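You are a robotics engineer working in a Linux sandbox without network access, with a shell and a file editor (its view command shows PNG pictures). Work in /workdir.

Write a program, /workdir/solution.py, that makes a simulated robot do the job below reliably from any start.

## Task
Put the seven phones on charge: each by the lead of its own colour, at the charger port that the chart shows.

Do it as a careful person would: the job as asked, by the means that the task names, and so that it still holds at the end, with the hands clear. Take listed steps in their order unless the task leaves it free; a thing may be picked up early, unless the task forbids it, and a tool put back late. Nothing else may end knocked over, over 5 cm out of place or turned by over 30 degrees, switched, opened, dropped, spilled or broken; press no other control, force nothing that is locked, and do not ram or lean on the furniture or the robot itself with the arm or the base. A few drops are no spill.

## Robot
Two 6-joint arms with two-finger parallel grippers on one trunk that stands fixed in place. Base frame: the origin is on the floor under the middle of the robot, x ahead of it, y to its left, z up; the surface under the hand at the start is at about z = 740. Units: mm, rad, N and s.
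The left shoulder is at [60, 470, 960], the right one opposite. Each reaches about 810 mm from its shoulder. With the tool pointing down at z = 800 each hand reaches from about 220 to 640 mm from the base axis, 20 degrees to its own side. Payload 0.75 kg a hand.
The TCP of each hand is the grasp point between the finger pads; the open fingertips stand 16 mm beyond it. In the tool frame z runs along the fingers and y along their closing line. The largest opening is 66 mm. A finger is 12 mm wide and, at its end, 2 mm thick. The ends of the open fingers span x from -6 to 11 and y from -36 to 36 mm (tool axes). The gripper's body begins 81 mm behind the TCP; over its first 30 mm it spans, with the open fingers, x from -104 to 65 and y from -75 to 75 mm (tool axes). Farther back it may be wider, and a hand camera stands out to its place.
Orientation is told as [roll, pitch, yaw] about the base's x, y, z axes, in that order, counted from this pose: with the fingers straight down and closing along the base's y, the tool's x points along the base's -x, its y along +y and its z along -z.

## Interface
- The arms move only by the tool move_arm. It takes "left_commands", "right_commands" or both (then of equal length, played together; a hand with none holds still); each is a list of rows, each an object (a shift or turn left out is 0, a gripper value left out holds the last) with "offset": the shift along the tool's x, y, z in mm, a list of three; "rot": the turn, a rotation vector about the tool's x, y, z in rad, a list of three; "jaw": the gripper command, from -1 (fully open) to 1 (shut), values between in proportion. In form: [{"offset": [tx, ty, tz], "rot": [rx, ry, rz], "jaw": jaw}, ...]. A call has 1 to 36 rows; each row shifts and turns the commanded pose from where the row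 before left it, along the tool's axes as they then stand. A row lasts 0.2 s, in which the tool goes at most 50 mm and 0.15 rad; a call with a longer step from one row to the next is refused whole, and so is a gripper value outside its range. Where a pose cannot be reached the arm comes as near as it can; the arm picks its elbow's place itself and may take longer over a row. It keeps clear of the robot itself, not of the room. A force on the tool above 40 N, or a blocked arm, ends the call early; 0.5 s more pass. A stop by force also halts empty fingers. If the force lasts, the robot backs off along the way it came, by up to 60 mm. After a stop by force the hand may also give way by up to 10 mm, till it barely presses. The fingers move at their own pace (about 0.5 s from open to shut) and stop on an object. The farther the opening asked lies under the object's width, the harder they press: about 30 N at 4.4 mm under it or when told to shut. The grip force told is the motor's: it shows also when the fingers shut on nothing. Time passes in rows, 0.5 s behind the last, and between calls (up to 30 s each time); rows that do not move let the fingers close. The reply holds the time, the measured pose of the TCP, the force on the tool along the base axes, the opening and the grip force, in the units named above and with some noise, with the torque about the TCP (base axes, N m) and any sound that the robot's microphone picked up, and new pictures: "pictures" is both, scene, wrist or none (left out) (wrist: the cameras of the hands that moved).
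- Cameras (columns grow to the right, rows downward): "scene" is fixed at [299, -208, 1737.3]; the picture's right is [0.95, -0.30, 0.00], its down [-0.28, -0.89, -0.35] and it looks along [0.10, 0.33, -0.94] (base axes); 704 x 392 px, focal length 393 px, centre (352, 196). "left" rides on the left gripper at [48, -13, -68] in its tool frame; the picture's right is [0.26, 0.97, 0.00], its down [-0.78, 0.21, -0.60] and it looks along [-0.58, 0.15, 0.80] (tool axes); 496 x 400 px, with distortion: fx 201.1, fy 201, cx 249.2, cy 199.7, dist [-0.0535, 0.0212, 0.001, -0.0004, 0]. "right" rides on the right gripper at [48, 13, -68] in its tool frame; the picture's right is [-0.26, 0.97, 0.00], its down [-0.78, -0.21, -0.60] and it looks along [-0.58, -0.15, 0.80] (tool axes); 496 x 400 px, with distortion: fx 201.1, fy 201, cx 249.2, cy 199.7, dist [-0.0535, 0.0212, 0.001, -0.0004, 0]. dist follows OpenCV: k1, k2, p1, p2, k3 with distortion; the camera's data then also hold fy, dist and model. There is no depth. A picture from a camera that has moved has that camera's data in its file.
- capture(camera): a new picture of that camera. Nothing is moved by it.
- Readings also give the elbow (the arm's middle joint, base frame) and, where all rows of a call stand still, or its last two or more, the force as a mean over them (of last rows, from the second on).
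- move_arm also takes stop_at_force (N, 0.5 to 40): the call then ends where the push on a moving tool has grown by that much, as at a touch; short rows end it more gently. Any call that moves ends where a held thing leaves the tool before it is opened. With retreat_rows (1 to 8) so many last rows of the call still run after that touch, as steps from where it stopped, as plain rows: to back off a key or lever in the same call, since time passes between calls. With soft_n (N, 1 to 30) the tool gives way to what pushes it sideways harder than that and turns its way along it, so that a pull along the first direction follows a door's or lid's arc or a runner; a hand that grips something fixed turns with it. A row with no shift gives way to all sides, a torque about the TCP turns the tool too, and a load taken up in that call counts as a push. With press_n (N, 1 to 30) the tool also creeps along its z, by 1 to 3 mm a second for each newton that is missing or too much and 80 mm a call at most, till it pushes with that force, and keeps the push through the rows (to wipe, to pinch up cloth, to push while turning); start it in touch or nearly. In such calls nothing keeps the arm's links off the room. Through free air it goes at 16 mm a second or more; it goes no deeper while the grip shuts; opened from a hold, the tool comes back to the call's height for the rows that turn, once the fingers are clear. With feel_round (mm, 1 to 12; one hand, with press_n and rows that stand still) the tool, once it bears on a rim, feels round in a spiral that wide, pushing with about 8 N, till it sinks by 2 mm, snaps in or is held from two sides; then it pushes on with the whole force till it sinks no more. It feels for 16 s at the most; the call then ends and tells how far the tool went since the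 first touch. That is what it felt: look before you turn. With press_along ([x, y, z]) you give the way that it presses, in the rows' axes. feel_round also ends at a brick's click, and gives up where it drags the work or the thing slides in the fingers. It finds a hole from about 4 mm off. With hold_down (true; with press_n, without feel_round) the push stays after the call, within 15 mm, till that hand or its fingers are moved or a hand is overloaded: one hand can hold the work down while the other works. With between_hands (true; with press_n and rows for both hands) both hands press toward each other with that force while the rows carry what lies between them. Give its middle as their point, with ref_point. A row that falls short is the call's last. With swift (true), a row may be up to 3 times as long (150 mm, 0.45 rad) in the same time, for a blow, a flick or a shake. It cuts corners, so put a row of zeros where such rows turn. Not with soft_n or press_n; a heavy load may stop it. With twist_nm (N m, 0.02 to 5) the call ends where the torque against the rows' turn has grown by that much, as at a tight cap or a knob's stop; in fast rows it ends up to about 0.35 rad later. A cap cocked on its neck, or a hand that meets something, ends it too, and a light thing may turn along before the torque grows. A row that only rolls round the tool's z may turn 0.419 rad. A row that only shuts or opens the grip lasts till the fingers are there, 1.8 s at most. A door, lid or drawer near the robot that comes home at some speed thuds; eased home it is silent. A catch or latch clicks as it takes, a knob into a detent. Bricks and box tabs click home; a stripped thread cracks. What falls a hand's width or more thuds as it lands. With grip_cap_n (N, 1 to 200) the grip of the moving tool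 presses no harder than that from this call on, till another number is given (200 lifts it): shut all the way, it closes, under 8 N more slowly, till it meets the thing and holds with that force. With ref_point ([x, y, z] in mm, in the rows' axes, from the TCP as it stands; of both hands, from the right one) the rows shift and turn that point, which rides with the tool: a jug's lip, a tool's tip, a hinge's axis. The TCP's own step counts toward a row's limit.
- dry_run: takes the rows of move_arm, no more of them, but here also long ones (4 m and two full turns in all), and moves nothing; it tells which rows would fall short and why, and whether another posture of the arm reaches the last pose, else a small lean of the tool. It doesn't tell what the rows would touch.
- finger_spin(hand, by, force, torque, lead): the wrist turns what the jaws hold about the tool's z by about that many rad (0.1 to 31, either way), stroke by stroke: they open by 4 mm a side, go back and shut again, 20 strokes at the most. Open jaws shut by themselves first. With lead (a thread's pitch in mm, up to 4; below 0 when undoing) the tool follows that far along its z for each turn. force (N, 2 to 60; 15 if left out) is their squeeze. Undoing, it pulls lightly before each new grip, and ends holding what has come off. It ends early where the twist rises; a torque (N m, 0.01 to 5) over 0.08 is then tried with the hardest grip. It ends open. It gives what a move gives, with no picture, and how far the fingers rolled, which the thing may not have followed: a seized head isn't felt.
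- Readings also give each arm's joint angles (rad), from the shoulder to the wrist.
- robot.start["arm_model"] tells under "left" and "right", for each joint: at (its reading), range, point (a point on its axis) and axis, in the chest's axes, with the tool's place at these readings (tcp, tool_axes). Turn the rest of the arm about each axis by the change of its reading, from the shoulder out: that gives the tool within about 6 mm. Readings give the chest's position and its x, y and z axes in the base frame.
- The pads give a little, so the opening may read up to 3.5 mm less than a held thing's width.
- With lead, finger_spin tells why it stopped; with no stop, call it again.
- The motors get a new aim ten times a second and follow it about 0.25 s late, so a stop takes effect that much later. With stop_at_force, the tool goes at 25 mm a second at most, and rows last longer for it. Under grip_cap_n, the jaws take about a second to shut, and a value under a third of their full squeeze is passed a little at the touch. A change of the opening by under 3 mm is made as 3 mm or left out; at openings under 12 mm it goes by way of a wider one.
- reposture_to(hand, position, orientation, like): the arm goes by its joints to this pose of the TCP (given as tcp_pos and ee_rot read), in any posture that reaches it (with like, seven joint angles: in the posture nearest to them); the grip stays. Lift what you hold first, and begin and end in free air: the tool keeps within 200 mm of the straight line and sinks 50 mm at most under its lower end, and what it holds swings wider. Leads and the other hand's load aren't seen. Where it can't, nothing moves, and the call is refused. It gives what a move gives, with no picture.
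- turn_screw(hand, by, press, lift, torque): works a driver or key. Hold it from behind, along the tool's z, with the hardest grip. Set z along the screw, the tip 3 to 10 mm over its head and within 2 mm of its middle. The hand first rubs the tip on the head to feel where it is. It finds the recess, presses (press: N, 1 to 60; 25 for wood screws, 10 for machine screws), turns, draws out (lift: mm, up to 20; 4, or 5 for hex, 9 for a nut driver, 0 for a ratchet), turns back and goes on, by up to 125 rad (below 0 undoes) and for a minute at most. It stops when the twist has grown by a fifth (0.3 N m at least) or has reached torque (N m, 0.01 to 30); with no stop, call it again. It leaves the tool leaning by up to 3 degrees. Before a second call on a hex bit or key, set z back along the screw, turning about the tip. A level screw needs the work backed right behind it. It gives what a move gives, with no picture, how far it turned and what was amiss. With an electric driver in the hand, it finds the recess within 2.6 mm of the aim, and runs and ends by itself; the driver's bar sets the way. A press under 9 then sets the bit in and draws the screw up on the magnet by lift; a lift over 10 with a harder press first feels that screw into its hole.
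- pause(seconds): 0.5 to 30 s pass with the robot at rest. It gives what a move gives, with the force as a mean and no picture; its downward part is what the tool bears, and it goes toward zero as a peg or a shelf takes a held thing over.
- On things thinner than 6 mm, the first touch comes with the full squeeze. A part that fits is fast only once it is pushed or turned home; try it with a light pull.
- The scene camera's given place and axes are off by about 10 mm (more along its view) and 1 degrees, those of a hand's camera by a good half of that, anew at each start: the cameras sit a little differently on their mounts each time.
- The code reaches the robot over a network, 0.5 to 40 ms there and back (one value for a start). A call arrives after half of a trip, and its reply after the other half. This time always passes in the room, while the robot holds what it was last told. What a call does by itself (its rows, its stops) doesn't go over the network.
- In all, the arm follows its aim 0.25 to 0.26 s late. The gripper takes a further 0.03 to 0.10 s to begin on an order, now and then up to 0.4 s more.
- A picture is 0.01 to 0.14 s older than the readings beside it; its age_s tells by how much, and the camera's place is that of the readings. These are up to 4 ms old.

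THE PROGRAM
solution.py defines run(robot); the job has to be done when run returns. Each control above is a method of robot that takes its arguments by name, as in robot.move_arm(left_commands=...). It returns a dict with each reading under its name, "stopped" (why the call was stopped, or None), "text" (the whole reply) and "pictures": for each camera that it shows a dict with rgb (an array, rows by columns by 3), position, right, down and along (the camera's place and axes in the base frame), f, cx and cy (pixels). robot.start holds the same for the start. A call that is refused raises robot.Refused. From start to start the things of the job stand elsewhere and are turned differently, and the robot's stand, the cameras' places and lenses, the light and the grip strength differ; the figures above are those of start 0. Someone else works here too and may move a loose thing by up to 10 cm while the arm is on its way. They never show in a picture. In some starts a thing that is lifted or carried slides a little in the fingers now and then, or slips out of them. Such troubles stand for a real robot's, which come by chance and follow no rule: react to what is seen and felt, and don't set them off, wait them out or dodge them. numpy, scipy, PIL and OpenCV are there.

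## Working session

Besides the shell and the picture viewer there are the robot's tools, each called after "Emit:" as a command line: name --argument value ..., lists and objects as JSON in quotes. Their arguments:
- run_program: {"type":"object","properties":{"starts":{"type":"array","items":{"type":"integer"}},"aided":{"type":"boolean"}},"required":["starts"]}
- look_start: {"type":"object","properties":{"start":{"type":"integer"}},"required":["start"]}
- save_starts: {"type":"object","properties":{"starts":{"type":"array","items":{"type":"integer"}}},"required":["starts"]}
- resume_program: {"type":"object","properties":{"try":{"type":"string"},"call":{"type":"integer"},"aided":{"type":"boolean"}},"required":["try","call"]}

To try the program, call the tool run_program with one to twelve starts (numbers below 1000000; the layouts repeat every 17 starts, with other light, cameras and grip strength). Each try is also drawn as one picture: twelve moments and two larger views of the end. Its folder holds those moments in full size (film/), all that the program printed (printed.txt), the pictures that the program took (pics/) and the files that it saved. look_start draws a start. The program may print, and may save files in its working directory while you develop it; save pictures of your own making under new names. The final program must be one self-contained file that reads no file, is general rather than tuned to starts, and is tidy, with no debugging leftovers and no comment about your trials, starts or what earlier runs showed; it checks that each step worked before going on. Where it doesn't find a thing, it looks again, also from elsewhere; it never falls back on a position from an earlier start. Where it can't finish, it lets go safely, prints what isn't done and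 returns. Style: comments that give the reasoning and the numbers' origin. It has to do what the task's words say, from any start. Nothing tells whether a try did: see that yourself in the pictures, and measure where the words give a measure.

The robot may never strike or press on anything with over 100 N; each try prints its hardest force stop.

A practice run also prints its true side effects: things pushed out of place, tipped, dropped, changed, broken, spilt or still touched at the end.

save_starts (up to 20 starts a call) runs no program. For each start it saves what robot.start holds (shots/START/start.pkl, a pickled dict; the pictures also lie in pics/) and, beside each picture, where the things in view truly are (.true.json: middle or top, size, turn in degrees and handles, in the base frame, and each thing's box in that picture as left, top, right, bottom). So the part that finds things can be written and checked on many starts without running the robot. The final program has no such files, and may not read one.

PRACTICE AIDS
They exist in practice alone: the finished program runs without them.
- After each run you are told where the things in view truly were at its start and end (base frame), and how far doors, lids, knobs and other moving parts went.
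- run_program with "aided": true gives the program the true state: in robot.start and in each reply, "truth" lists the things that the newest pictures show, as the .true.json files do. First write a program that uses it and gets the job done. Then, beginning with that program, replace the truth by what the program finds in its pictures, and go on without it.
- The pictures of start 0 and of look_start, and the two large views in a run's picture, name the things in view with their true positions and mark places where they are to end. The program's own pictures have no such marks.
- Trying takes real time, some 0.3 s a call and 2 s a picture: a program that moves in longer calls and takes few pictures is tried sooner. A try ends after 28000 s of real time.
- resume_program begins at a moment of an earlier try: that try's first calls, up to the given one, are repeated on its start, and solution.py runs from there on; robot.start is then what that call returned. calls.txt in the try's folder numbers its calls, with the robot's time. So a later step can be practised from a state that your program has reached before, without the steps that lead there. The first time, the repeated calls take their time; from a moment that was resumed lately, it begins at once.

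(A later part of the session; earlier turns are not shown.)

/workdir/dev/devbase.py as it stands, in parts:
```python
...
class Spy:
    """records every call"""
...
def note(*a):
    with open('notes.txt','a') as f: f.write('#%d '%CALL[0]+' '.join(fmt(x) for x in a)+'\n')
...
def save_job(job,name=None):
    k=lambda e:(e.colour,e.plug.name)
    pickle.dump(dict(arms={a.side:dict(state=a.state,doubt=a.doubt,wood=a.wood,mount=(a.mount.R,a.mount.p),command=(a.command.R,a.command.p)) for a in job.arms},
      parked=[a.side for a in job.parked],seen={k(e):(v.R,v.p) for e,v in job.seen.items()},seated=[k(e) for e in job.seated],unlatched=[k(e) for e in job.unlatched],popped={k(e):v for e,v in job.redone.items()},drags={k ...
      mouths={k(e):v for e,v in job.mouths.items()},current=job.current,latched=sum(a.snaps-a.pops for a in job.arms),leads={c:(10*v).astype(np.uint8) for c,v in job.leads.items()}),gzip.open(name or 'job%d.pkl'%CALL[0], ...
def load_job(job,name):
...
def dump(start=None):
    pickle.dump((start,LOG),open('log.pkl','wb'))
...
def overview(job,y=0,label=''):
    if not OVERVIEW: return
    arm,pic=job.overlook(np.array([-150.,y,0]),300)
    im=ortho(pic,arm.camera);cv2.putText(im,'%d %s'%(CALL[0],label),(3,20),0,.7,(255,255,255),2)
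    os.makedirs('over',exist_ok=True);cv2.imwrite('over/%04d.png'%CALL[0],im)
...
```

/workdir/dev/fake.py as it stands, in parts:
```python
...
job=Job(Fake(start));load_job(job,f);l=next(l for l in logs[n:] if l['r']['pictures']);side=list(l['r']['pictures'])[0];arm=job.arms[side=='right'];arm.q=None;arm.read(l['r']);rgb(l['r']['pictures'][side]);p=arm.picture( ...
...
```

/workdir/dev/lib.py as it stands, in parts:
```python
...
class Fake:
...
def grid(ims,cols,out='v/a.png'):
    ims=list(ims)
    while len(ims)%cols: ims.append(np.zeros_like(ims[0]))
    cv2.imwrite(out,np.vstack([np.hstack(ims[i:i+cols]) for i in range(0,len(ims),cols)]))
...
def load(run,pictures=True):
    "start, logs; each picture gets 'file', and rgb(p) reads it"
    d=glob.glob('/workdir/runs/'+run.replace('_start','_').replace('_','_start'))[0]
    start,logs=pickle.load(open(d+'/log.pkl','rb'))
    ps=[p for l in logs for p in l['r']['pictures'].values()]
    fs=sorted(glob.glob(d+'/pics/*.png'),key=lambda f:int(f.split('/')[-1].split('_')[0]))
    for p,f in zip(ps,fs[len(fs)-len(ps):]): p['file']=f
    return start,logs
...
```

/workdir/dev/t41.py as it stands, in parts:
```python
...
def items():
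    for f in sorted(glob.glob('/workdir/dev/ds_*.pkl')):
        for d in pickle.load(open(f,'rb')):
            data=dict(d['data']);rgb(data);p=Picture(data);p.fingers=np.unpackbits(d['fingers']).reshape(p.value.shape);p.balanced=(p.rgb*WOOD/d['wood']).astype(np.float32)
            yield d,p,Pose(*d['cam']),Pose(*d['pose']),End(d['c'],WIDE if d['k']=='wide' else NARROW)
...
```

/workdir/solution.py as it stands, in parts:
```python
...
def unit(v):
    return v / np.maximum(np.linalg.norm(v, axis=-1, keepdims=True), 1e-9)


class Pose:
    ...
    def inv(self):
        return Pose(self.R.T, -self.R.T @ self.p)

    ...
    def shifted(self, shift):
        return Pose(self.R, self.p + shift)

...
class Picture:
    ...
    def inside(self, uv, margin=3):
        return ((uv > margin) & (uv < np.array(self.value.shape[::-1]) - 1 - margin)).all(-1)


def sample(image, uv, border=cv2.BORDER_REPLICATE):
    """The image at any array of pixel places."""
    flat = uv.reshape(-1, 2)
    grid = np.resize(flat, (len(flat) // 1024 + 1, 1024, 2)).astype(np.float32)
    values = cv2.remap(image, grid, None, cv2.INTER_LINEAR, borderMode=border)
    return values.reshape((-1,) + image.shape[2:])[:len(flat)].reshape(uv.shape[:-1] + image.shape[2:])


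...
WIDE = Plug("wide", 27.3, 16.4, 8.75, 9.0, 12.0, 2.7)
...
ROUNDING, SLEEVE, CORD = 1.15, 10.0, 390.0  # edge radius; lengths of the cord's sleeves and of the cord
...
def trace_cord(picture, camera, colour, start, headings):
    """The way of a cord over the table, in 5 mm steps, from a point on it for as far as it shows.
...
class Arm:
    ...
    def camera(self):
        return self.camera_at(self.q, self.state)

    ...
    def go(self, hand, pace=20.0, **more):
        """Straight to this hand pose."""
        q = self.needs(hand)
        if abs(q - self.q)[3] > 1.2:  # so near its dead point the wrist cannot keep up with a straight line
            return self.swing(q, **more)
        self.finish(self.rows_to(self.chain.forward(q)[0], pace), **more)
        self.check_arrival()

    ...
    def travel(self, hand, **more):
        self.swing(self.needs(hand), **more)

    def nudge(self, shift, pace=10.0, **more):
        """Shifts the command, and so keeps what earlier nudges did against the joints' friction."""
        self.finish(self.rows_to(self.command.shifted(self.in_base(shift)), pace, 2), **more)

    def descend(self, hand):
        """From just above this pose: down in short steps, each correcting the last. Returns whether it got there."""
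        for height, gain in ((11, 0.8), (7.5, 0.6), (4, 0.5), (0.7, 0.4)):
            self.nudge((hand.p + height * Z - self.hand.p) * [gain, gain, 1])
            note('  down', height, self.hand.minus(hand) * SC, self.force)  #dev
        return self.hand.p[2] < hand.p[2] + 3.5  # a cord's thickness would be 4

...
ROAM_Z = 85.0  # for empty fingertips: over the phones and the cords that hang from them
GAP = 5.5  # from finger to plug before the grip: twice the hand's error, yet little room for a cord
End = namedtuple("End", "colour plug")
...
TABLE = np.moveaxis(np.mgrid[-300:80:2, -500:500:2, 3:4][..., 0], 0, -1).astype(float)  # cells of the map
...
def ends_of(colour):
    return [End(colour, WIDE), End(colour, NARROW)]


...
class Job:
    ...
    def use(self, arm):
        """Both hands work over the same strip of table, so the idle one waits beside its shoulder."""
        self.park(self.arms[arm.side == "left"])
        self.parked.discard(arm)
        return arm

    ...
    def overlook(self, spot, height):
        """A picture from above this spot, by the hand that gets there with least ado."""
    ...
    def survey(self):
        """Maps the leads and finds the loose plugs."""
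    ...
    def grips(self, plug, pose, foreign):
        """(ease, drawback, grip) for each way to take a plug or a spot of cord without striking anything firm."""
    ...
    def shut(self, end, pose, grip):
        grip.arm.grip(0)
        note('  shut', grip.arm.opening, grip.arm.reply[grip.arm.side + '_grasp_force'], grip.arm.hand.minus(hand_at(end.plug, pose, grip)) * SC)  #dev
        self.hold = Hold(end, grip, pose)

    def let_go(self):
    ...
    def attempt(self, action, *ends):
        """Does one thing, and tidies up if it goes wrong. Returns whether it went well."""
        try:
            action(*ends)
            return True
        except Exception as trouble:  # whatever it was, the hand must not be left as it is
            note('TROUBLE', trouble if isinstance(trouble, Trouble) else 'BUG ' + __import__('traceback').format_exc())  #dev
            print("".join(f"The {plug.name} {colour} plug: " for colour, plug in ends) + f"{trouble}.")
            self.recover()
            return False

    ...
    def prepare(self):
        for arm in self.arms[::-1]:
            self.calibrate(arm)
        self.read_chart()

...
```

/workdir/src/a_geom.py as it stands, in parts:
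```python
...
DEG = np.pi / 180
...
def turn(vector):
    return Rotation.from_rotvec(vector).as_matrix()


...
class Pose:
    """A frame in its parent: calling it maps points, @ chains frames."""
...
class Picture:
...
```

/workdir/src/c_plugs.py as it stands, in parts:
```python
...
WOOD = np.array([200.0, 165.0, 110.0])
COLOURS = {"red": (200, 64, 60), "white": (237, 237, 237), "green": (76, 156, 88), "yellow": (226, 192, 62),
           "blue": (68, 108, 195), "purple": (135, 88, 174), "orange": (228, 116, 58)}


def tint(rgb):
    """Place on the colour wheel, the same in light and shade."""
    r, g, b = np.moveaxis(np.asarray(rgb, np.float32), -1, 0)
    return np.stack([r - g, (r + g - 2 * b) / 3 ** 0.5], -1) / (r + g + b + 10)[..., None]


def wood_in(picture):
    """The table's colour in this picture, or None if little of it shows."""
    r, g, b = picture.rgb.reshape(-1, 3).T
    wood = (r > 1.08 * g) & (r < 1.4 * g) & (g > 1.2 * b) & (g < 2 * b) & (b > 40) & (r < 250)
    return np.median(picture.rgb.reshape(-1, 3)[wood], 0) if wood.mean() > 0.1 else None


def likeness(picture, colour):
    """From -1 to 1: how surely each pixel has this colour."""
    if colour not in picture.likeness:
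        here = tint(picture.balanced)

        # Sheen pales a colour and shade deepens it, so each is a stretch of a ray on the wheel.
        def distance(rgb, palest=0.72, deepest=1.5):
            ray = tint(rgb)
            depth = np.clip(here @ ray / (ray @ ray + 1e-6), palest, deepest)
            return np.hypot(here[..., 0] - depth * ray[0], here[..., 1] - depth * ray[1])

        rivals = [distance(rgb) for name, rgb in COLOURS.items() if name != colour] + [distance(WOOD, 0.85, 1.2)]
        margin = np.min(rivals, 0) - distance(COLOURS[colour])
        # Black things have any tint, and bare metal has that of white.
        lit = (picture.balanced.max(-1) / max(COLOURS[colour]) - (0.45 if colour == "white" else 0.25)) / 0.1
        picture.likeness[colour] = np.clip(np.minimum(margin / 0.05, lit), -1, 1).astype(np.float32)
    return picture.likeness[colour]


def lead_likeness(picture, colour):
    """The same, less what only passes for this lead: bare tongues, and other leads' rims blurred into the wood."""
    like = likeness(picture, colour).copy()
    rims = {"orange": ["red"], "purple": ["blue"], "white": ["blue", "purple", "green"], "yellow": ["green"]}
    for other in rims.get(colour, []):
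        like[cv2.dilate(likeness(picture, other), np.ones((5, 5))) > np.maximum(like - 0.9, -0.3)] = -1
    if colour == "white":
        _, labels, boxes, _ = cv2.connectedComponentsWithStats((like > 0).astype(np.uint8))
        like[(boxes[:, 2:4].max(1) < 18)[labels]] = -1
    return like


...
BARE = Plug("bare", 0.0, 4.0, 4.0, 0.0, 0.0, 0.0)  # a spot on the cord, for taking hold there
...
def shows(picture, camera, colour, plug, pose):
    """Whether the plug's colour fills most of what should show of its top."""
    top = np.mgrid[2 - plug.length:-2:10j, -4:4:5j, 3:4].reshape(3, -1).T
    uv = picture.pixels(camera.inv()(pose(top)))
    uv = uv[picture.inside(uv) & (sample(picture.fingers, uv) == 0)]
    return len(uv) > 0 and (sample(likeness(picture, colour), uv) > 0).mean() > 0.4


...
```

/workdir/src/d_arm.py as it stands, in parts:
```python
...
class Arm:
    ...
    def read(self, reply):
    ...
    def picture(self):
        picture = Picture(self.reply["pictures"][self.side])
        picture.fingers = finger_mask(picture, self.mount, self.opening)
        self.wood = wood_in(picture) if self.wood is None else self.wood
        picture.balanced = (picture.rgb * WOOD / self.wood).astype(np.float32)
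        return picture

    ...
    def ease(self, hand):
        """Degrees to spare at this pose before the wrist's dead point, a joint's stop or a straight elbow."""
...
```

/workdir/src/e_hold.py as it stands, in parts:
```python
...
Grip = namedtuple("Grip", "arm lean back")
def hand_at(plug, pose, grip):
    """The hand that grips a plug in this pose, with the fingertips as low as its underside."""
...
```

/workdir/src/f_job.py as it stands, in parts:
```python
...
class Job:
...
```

```bash
cd /workdir; python3 - <<'E'
import cv2,numpy as np
for f in ('runs/027_start23/pics/002_right.png','shots/127/pics/000_left.png','shots/23/pics/000_right.png','shots/137/pics/000_left.png','shots/14/pics/000_left.png'):
    px=cv2.imread(f).reshape(-1,3)[:,::-1].astype(float);r,g,b=px.T
    w=(r>=g-2)&(r<1.45*g)&(g>1.18*b)&(g<2*b)&(b>35)
    print(f,w.mean().round(2),[(lo,int((m:=w&(b>=lo)&(b<lo+15)).sum()),np.median(px[m],0).astype(int).tolist()) for lo in range(45,220,20) if (w&(b>=lo)&(b<lo+15)).sum()>100])
E
```

```text
runs/027_start23/pics/002_right.png 0.63 [(45, 4108, [72, 66, 54]), (65, 3467, [97, 88, 70]), (85, 1118, [147, 129, 91]), (105, 1230, [204, 167, 113]), (125, 1502, [220, 188, 133]), (145, 6537, [249, 216, 153]), (165, 25977, [255, 254, 174]), (185, 40090, [255, 255, 192]), (205, 9929, [255, 255, 209])]
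shots/127/pics/000_left.png 0.35 [(45, 1619, [79, 70, 57]), (65, 1943, [99, 87, 69]), (85, 688, [151, 126, 92]), (105, 492, [182, 157, 113]), (125, 1510, [249, 200, 133]), (145, 3868, [254, 230, 155]), (165, 20975, [255, 254, 172]), (185, 11021, [255, 255, 191]), (205, 8310, [255, 255, 210])]
shots/23/pics/000_right.png 0.47 [(45, 3480, [71, 64, 50]), (65, 1056, [114, 99, 71]), (85, 708, [146, 127, 92]), (105, 746, [214, 167, 113]), (125, 1868, [224, 190, 133]), (145, 7530, [250, 219, 153]), (165, 21350, [255, 251, 173]), (185, 22012, [255, 255, 192]), (205, 10127, [255, 255, 208])]
shots/137/pics/000_left.png 0.35 [(45, 1287, [70, 67, 50]), (65, 769, [122, 102, 72]), (85, 6441, [152, 142, 96]), (105, 20144, [171, 161, 111]), (125, 11775, [192, 184, 134]), (145, 8287, [213, 208, 152])]
shots/14/pics/000_left.png 0.37 [(45, 38222, [106, 85, 52]), (65, 19106, [133, 109, 73]), (85, 504, [146, 124, 85])]
```

```bash
cd /workdir; python3 - <<'E'
p='src/c_plugs.py';s=open(p).read()
a=s.index("def wood_in(picture):");b=s.index("def lead_likeness(")
s=s[:a]+'''def wood_in(picture):
    """The table's colour in this picture, or None if little of it shows."""
    r, g, b = picture.rgb.reshape(-1, 3).T
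    wood = (r > 0.98 * g) & (r < 1.45 * g) & (g > 1.2 * b) & (g < 2 * b) & (b > 35)
    if wood.mean() < 0.1:
        return None
    # Overexposed, the wood has only its blue left to tell how bright it is.
    colour = np.median(picture.rgb.reshape(-1, 3)[wood], 0)
    return np.where(colour < CLIPPED, colour, WOOD * colour[2] / WOOD[2])


def unlikeness(picture, rgb, palest=0.72, deepest=1.5):
    """How far each pixel lies from a colour. Sheen pales that and shade deepens it, along a ray on the wheel."""
    # A clipped channel may be as bright as this colour would have it, going by the other channels.
    mended, spoilt = picture.balanced.copy(), picture.value >= CLIPPED
    pixels, sound = mended[spoilt], picture.rgb[spoilt] < CLIPPED
    light = np.minimum((pixels * sound).sum(1) / (sound @ rgb + 1e-6), 1.1)
    mended[spoilt] = np.maximum(pixels, ~sound * np.outer(light, rgb))
    here, ray = tint(mended), tint(rgb)
    depth = np.clip(here @ ray / (ray @ ray + 1e-6), palest, deepest)
    return np.hypot(here[..., 0] - depth * ray[0], here[..., 1] - depth * ray[1])


def likeness(picture, colour):
    """From -1 to 1: how surely each pixel has this colour."""
    if not picture.likeness:
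        distances = {name: unlikeness(picture, rgb) for name, rgb in COLOURS.items()}
        distances["wood"] = unlikeness(picture, WOOD, 0.85, 1.2)
        for name, rgb in COLOURS.items():
            margin = np.min([far for rival, far in distances.items() if rival != name], 0) - distances[name]
            # Black things have any tint, and bare metal has that of white.
            lit = (picture.balanced.max(-1) / max(rgb) - (0.45 if name == "white" else 0.25)) / 0.1
            picture.likeness[name] = np.clip(np.minimum(margin / 0.05, lit), -1, 1).astype(np.float32)
    return picture.likeness[colour]


'''+s[b:]
s=s.replace('''"orange": (228, 116, 58)}
''','''"orange": (228, 116, 58)}
CLIPPED = 248  # grain takes a channel that is at its limit of 255 down to this
''')
open(p,'w').write(s)
p='src/d_arm.py';s=open(p).read()
s=s.replace("picture.balanced = (picture.rgb * WOOD / self.wood).astype(np.float32)","picture.balanced = picture.rgb if self.wood is None else (picture.rgb * WOOD / self.wood).astype(np.float32)")
open(p,'w').write(s)
E
cat > dev/t58.py <<'E'
exec(open('/workdir/dev/lib.py').read())
import json
ims=[]
for f,w in (('runs/027_start23/pics/002_right',0),('shots/127/pics/000_left',0),('shots/23/pics/000_right',0),('shots/137/pics/000_left',0)):
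    d=json.load(open(f+'.json'));d['rgb']=cv2.imread(f+'.png')[:,:,::-1]
    d=dict(pickle.load(open('shots/23/start.pkl','rb'))['pictures']['left'],rgb=d['rgb'])
    p=Picture(d);w=wood_in(p);print(w);p.balanced=(p.rgb*WOOD/w).astype(np.float32)
    t=time.time();o=np.zeros_like(d['rgb'])
    for c in COLOURS: o[lead_likeness(p,c)>0]=COLOURS[c]
    print(time.time()-t);ims+=[np.vstack([d['rgb'],o])[:,:,::-1]]
grid(ims,4)
E
python3 dev/t58.py
```

```text
[332.73 274.5  183.  ]
0.20747089385986328
[318.18 262.5  175.  ]
0.1861283779144287
[327.27 270.   180.  ]
0.17516279220581055
[174. 164. 113.]
0.10294985771179199
```

View /workdir/v/a.png

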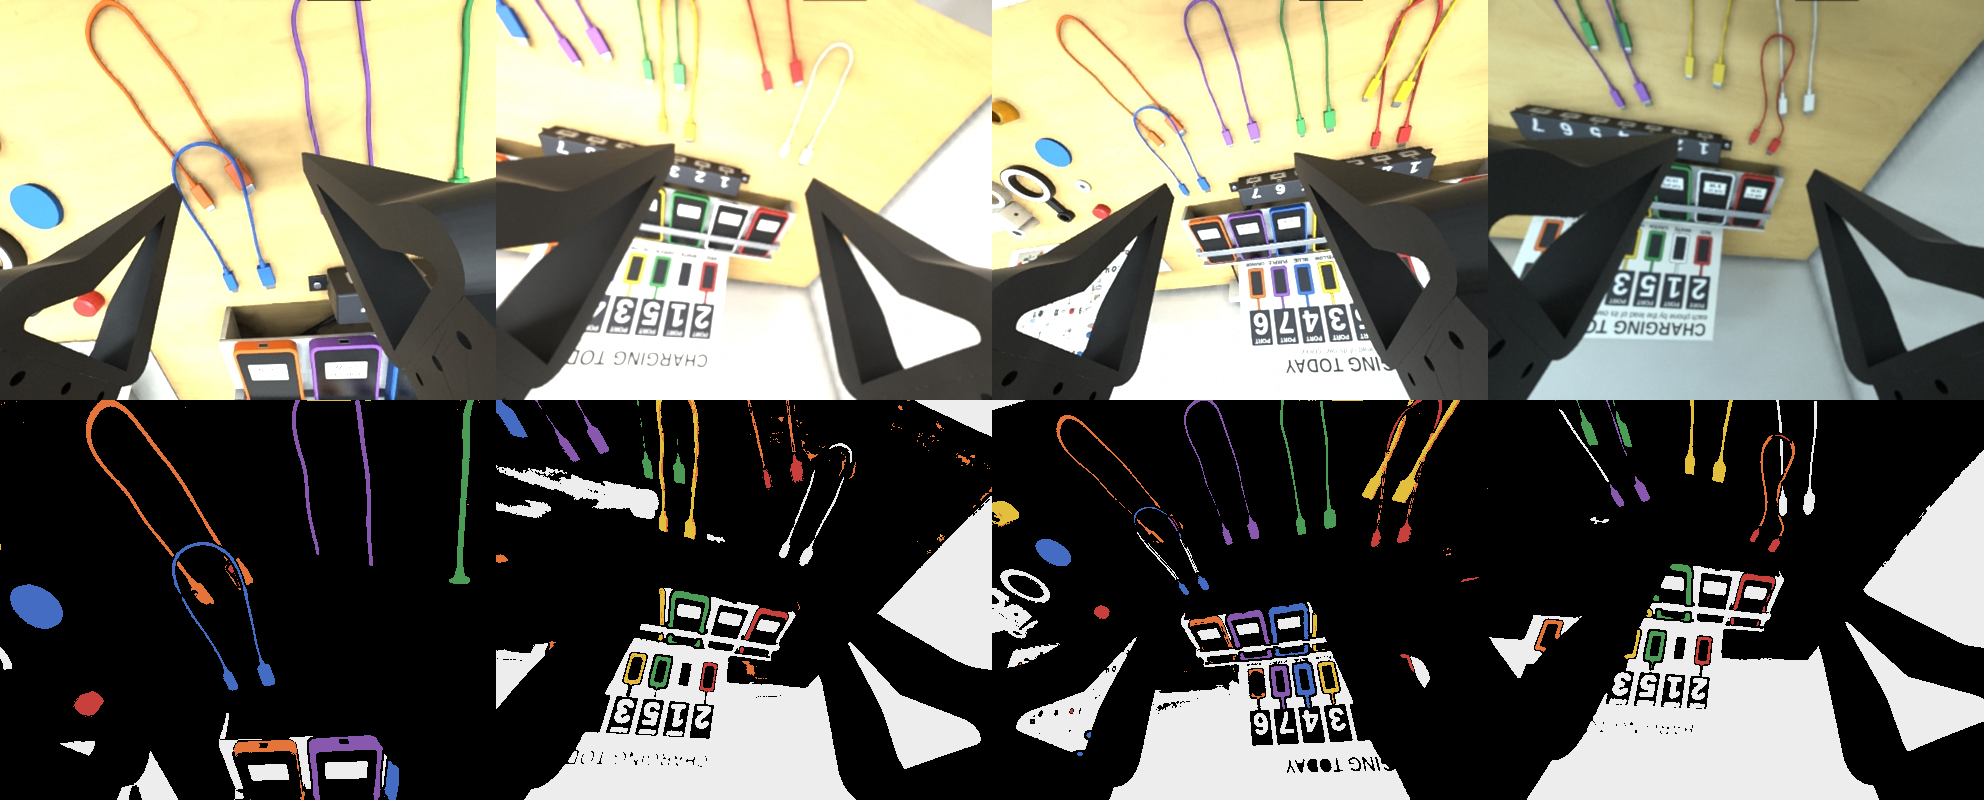

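```bash
cd /workdir; python3 - <<'E'
p='src/c_plugs.py';s=open(p).read()
s=s.replace("def unlikeness(picture, rgb, palest=0.72, deepest=1.5):","def unlikeness(picture, rgb, palest=0.72, deepest=1.5, brightest=1.1):")
s=s.replace("(sound @ rgb + 1e-6), 1.1)","(sound @ rgb + 1e-6), brightest)").replace("unlikeness(picture, WOOD, 0.85, 1.2)","unlikeness(picture, WOOD, 0.85, 1.2, 1.4)")
open(p,'w').write(s)
E
ls runs | tr '\n' ' ' | cut -c1-1500; du -sh runs; df -h . | tail -1
python3 - <<'E'
import cv2,numpy as np,glob
ims=[]
for k in range(17):
    c=[f for r in ('025','024','021','020','019','027') for s in (k,k+17,k+34) for f in sorted(glob.glob(f'/workdir/runs/{r}_start{s}/mos/*.png'))[:1]]
    if not c: print('none',k);continue
    im=cv2.imread(c[0]);im=cv2.resize(im,None,fx=.68,fy=.68,interpolation=cv2.INTER_AREA);cv2.putText(im,str(k)+' '+c[0].split('/')[3],(3,20),0,.7,(255,255,255),2);ims.append(im)
while len(ims)%3: ims.append(ims[0]*0)
cv2.imwrite('/workdir/v/a.png',np.vstack([np.hstack(ims[i:i+3]) for i in range(0,len(ims),3)]))
E
```

```text
002_start3 003_start3 004_start3 005_start3 006_start3 007_start10 007_start14 007_start2 007_start7 007_start8 008_start8 009_start8 010_start8 011_start8 012_start8 013_start8 014_start8 015_start8 016_start8 017_start8 018_start8 019_start3 019_start8 020_start0 020_start1 020_start2 020_start3 020_start4 020_start5 020_start6 020_start8 021_start0 021_start1 021_start10 021_start11 021_start12 021_start13 021_start2 021_start4 021_start5 021_start6 021_start7 021_start9 022_start2 022_start6 023_start3 024_start1 024_start12 024_start13 024_start14 024_start15 024_start16 024_start2 024_start3 024_start4 024_start5 024_start6 024_start8 025_start0 025_start1 025_start10 025_start11 025_start12 025_start13 025_start15 025_start16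 025_start4 025_start5 025_start7 025_start9 026_start0 027_start19 027_start21 027_start22 027_start23 027_start25 027_start30 027_start31 027_start32 027_start38 027_start47 027_start49 027_start64 
7.6G	runs
/dev/vda        252G  9.5G   72G  12% /
```

View /workdir/v/a.png

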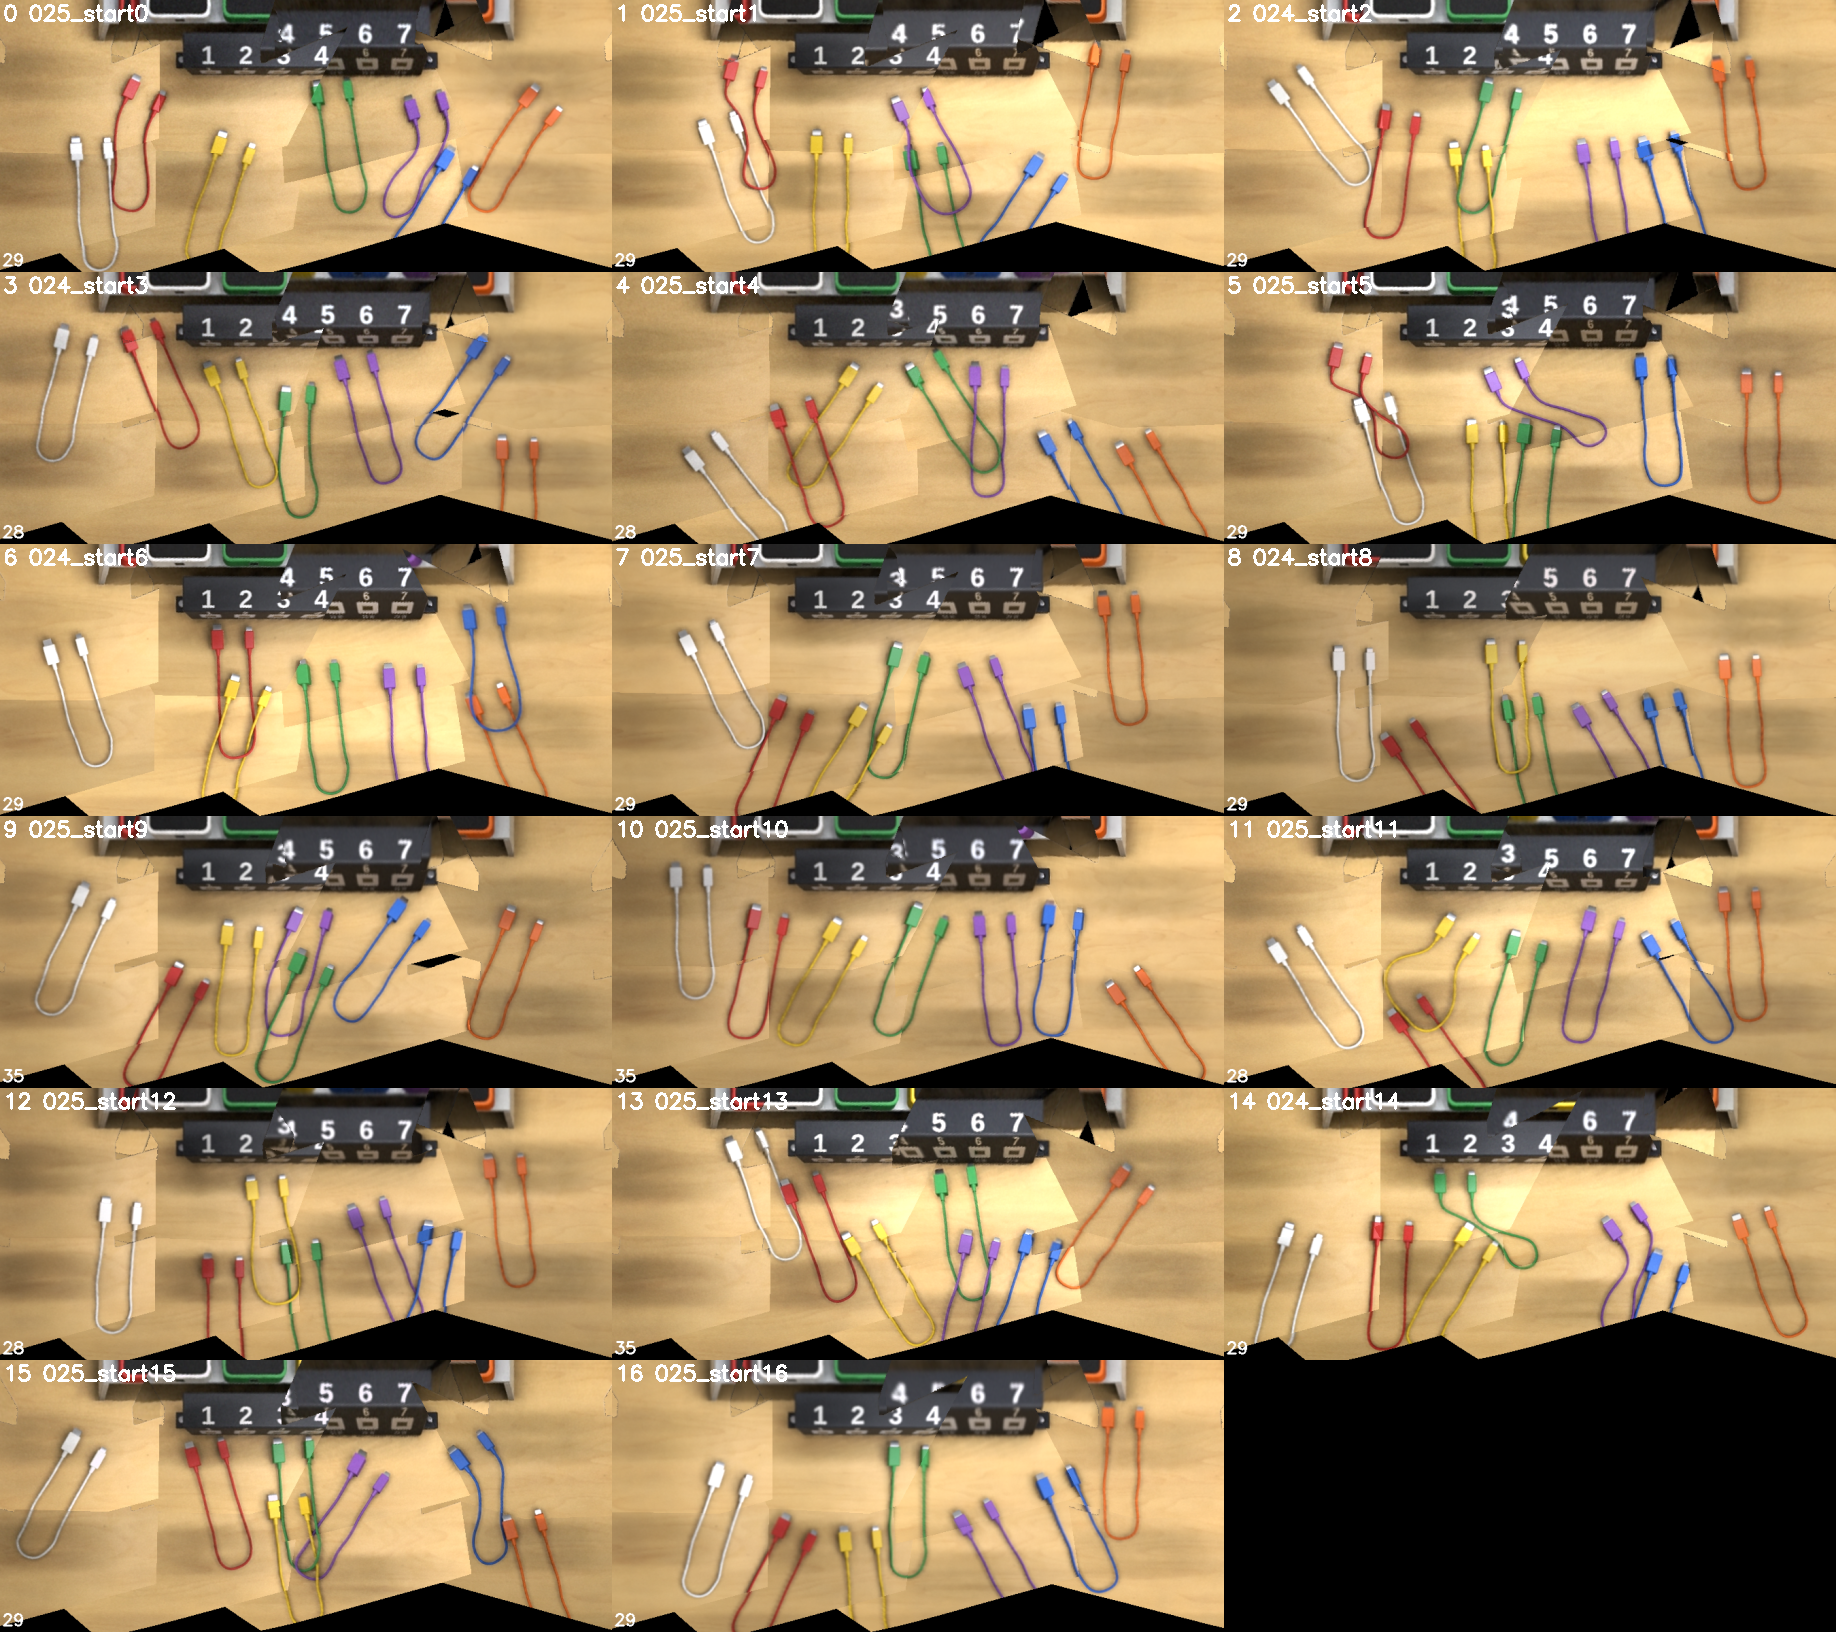

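```bash
cd /workdir; cat dev/fake.py; cat > dev/t59.py <<'E'
exec(open('/workdir/dev/lib.py').read())
start,logs=load('025_4');job=Job(Fake(start));load_job(job,glob.glob('/workdir/runs/025_start4/job2[0-9].pkl')[0])
print(job.arms[0].chain.limits/DEG,job.arms[0].state[:4])
for a in job.arms:
  for z in (2,230):
    print(a.side,z)
    for x in (-260,-220,-160,-60):
        print(x,end=' ')
        for y in (350,250,150,50,-50,-150,-250,-350):
            ok=[h for h in range(-150,151,15) if a.ease(hand_at(BARE,Pose(turn(h*DEG*Z),[x,y,z]),Grip(a,0,0)))>0]
            print(f'{y}:{ok[0]}..{ok[-1]}' if ok else f'{y}:-',end='  ')
        print()
E
python3 dev/t59.py
```

```text
# smoke test: runs the handling code against an ideal arm with canned pictures
exec(open('/workdir/dev/lib.py').read())
os.makedirs('/tmp/smoke',exist_ok=True)
run,call=sys.argv[1].split(':');start,logs=load(run);d=glob.glob('/workdir/runs/'+run.replace('_','_start'))[0]
js=sorted((int(f.split('job')[-1][:-4]),f) for f in glob.glob(d+'/job*.pkl'));n,f=[j for j in js if j[0]>=int(call)][0]
job=Job(Fake(start));load_job(job,f);l=next(l for l in logs[n:] if l['r']['pictures']);side=list(l['r']['pictures'])[0];arm=job.arms[side=='right'];arm.q=None;arm.read(l['r']);rgb(l['r']['pictures'][side]);p=arm.picture()
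os.chdir('/tmp/smoke');cam=arm.camera
def note(*a):
    if a[0].strip() not in('find','gap','feel','down','seen','push','sitting','aim'): print(*[fmt(x) for x in a])
uv, shown = table_view(p, cam, TABLE, steep=0.6)
for colour, cover in job.leads.items(): cover[shown] = sample(lead_likeness(p, colour), uv[shown]) > 0
class A: camera=cam;reply={}
job.overlook=lambda *a:(A,p)
e=End(sys.argv[2],WIDE if sys.argv[3]=='wide' else NARROW)
for a in job.arms:
    def play(rows,look,a=a,**o):
        a.told=a.command;q=a.chain.solve(a.command,a.q);a.q=a.q if q is None else q
        for r in rows:
            if 'jaw' in r: a.opening=max(33*(1-r['jaw']),e.plug.width-.6)
        if job.hold and np.isfinite(job.hold.snaps) and job.hold.tip[0]>job.mouths[e][0]+5 and not job.hold.home: a.snaps+=1
    a.play=play;a.picture=lambda:p;a.locate=lambda *a,**k:None
pose=job.find(e);job.current=e.colour
real=fit_plug
def fit_plug(picture,camera,colour,plug,guess,*a,**k): return real(picture,camera,colour,plug,guess,*a,**k) if camera is cam else Fit(guess,0,[],1)
def shows(*a): return True
def snap(*a): pass
for name,f in dict(drag=lambda:job.drag(e,pose),lost=lambda:job.drag(e),shift=lambda:job.shift(e,pose),clear=lambda:job.clear(e),c1=lambda:job.connect(e),c2=lambda:job.connect(e),review=job.review,
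      rec=lambda:(job.pick(e,pose,job.direct_grip(e,pose)),job.hold.lift(job.columns),job.recover()),aud=lambda:(setattr(arm,'pops',1),job.audit()),plug=lambda:job.plug_in(e.colour)).items():
    t=time.time();print('---',name);job.seen[e]=pose;job.attempt(f);print('%.1f s'%(time.time()-t),len(job.seated))
[[-175.  175.]
 [-104.   70.]
 [   2.  178.]
 [-175.  175.]
 [-105.  126.]
 [-175.  175.]] [510.7  133.45 743.04  -0.01]
left 2
-260 350:-150..150  250:-150..150  150:-150..150  50:-150..150  -50:-150..150  -150:-150..150  -250:-  -350:-  
-220 350:-150..150  250:-150..150  150:-150..150  50:-150..150  -50:-150..150  -150:-150..150  -250:-  -350:-  
-160 350:-150..150  250:-150..150  150:-150..135  50:-150..150  -50:-150..150  -150:-150..150  -250:-  -350:-  
-60 350:-150..150  250:-150..150  150:-150..135  50:-150..135  -50:-150..150  -150:-  -250:-  -350:-  
left 230
-260 350:-150..150  250:-150..135  150:-150..150  50:-150..150  -50:-150..150  -150:-150..150  -250:-  -350:-  
-220 350:-150..150  250:-150..150  150:-150..150  50:-150..150  -50:-150..150  -150:-150..150  -250:-  -350:-  
-160 350:-150..150  250:-150..150  150:-150..135  50:-150..150  -50:-150..150  -150:-  -250:-  -350:-  
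-60 350:-150..150  250:-150..150  150:-150..135  50:-150..135  -50:-150..150  -150:-  -250:-  -350:-  
right 2
-260 350:-  250:-  150:-  50:-  -50:-150..150  -150:-150..150  -250:-150..150  -350:-150..150  
-220 350:-  250:-  150:-  50:-  -50:-  -150:-150..150  -250:-150..150  -350:-150..150  
-160 350:-  250:-  150:-  50:-  -50:-  -150:-150..150  -250:-150..150  -350:-150..150  
-60 350:-  250:-  150:-  50:-  -50:-  -150:-  -250:-150..150  -350:-135..150  
right 230
-260 350:-  250:-  150:-  50:-  -50:-  -150:-150..150  -250:-150..150  -350:-150..150  
-220 350:-  250:-  150:-  50:-  -50:-  -150:-150..150  -250:-150..150  -350:-150..150  
-160 350:-  250:-  150:-  50:-  -50:-  -150:-150..150  -250:-150..150  -350:-150..150  
-60 350:-  250:-  150:-  50:-  -50:-  -150:-  -250:-150..150  -350:-135..150  
```

```bash
cd /workdir; cat dev/mk.sh; sed -n 66,100p dev/devbase.py; cat > dev/e28.py <<'E'


def covers(picture, camera, colour, way, others):
    """(step of the way, colour) wherever one of the other leads lies on this one."""
    fine = np.linspace(way[:-1], way[1:], 5, endpoint=False, axis=1).reshape(-1, 3)
    across = np.cross(Z, unit(np.gradient(fine, axis=0)))
    uv = picture.pixels(camera.inv()(fine + np.array([0, -1, 1])[:, None, None] * across))
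    gone = (sample(likeness(picture, colour), uv).max(0) < 0) & picture.inside(uv[0]) & (sample(picture.fingers, uv[0]) == 0)
    found = []
    for other in others:
        hit = gone & (sample(lead_likeness(picture, other), uv[0]) > 0.2)
        found += [(k, other) for k in np.unique(np.flatnonzero(hit) // 5)]
    return sorted(found)


def trace_lead(self, colour):
    lying = TABLE[self.leads[colour] > 0.5]
    ends = ends_of(colour)
    mid = np.mean([self.seen[e](-110 * X) for e in ends], 0) * [1, 1, 0]
    arm, picture = self.overlook(np.maximum(mid, [-200, -400, 0]), 200)
    out = {}
    for end in ends:
        pose = self.seen[end]
        body = pose(-np.arange(2, end.plug.length + SLEEVE - 3, 5)[:, None] * X)
        way = np.r_[body, trace_cord(picture, arm.camera, colour, pose(-(end.plug.length + SLEEVE) * X), pose.heading + np.arange(160, 201, 10) * DEG)[:44]]
        out[end] = way, covers(picture, arm.camera, colour, way, [c for c in COLOURS if c != colour])
        note('lead', colour, end.plug.name, len(way), [(int(k), c) for k, c in out[end][1]])
    return out


def scene(job, label):
    r = job.arms[0].robot.capture(camera='scene')
    os.makedirs('sc', exist_ok=True);im = r['pictures']['scene']['rgb'][:, :, ::-1].copy()
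    cv2.putText(im, label, (3, 20), 0, .7, (255, 255, 255), 2);cv2.imwrite('sc/%04d.png' % CALL[0], im)


def relay(self, colour, traced_):
    options = []
    for end, (way, under_) in traced_.items():
        foreign = self.foreign(end, self.seen[end], way[7:])
        last = max([k for k, _ in under_], default=0)
        for k in range(28, len(way) - 2, 2):
            along = way[k - 2] - way[k + 2]
            start = Pose(turn(np.arctan(along[1] / (along[0] or 1e-9)) * Z), way[k])
            near = min([np.linalg.norm(w[j] - way[k]) for w, u in traced_.values() for j, _ in u], default=99)
            for ease, drawback, grip in self.grips(BARE, start, foreign):
                if abs(grip.lean) < 0.01:
                    options.append((drawback - min(ease, 8) / 2 + abs(k - 46) / 3 + max(35 - near, 0) / 3, end, k, start, np.sign(along @ start.R[:, 0]), grip))
    cost, end, k, start, sense, grip = min(options, key=lambda o: o[0])
    arm = grip.arm
    other, = set(ends_of(colour)) - {end}
    side = np.sign(self.seen[end].p[1] - self.seen[other].p[1])
    heading = side * sense * 90 * DEG
    y = np.mean([self.seen[e].p[1] for e in ends_of(colour)])
    note('relay', colour, cost, end.plug.name, k, start.p, start.heading / DEG, sense, heading / DEG, y, arm.side)
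    self.use(arm).travel(hand_at(BARE, start, grip).shifted(ROAM_Z * Z), opening=BARE.width + 2 * GAP)
    arm.go(hand_at(BARE, start, grip).shifted(16 * Z))
    arm.descend(hand_at(BARE, start, grip))
    self.shut(End(colour, BARE), start, grip)
    for h in (60, 60, 60, 60):
        arm.nudge(h * Z, pace=12)
        if h == 60: scene(self, colour + ' up')
    def at(x, z): return hand_at(BARE, Pose(turn(heading * Z), [x, y, 2]), grip).shifted(z * Z)
    arm.travel(at(-70, 240));scene(self, 'front')
    arm.go(at(-75, 200), pace=8);scene(self, 'touch')
    arm.go(at(-135, 120), pace=8);scene(self, 'mid')
    arm.go(at(-200, 50), pace=8)
    arm.go(at(-225, 5), pace=8);scene(self, 'down')
    self.let_go()
    global OVERVIEW
    OVERVIEW = True
    overview(self, y, 'relay ' + colour)


def run(robot):
    global OVERVIEW
    OVERVIEW = True
    robot = Spy(robot)
    job = Job(robot)
    try:
        job.prepare()
        job.survey()
        save_job(job)
        T = {c: trace_lead(job, c) for c in COLOURS}
        done = 0
        for c in sorted(COLOURS, key=lambda c: -sum(len(u) for _, u in T[c].values())):
            if done < 2 and any(u for _, u in T[c].values()):
                if done:
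                    job.survey()
                t = trace_lead(job, c)
                overview(job, job.seen[End(c, WIDE)].p[1], 'before ' + c)
                job.attempt(lambda: relay(job, c, t));done += 1
    except Exception:
        note('BUG', __import__('traceback').format_exc())
    finally: dump(robot.start)
E
cat src/[a-y]_*.py dev/devbase.py dev/e28.py > solution.py; python3 -c "import ast;ast.parse(open('/workdir/solution.py').read())"
```

```text
#!/bin/bash
# dev build: dev/mk.sh 'RESUME="..."' 'OVERVIEW=True'
cd /workdir; cat src/[a-y]_*.py dev/devbase.py > solution.py; for l in "$@"; do echo "$l" >> solution.py; done; python -c "import ast;ast.parse(open('solution.py').read())"
    os.makedirs('over',exist_ok=True);cv2.imwrite('over/%04d.png'%CALL[0],im)
MOS={}
def mosaic(arm,p,first,last):
    x,y=np.meshgrid(np.arange(110,-290,-1.),np.arange(450,-450,-1.),indexing='ij');P=np.stack([x,y,np.full_like(x,3)],-1)
    if first: MOS.update(im=np.zeros(x.shape+(3,),np.float32),best=np.zeros(x.shape))
    uv=p.pixels(arm.camera.inv()(P));ok=p.inside(uv)&(sample(p.fingers,uv)==0)
    q=ok/np.linalg.norm(P-arm.camera.p,axis=-1);m=q>MOS['best'];MOS['im'][m]=sample(p.balanced,uv)[m];MOS['best'][m]=q[m]
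    if last:
        im=MOS['im'][:,:,::-1].clip(0,255).astype(np.uint8).copy();cv2.putText(im,str(CALL[0]),(3,390),0,.8,(255,255,255),2)
        os.makedirs('mos',exist_ok=True);cv2.imwrite('mos/%04d.png'%CALL[0],im)
def traced(pic,cam,way):
    im=ortho(pic,cam,2).copy();cv2.putText(im,'%d trace'%CALL[0],(3,20),0,.7,(255,255,255),2)
    for q in way: cv2.circle(im,(int((330-q[1])*1.5),int((110-q[0])*1.5)),1,(0,0,0),-1)
    os.makedirs('over',exist_ok=True);cv2.imwrite('over/%04d.png'%CALL[0],im)
```

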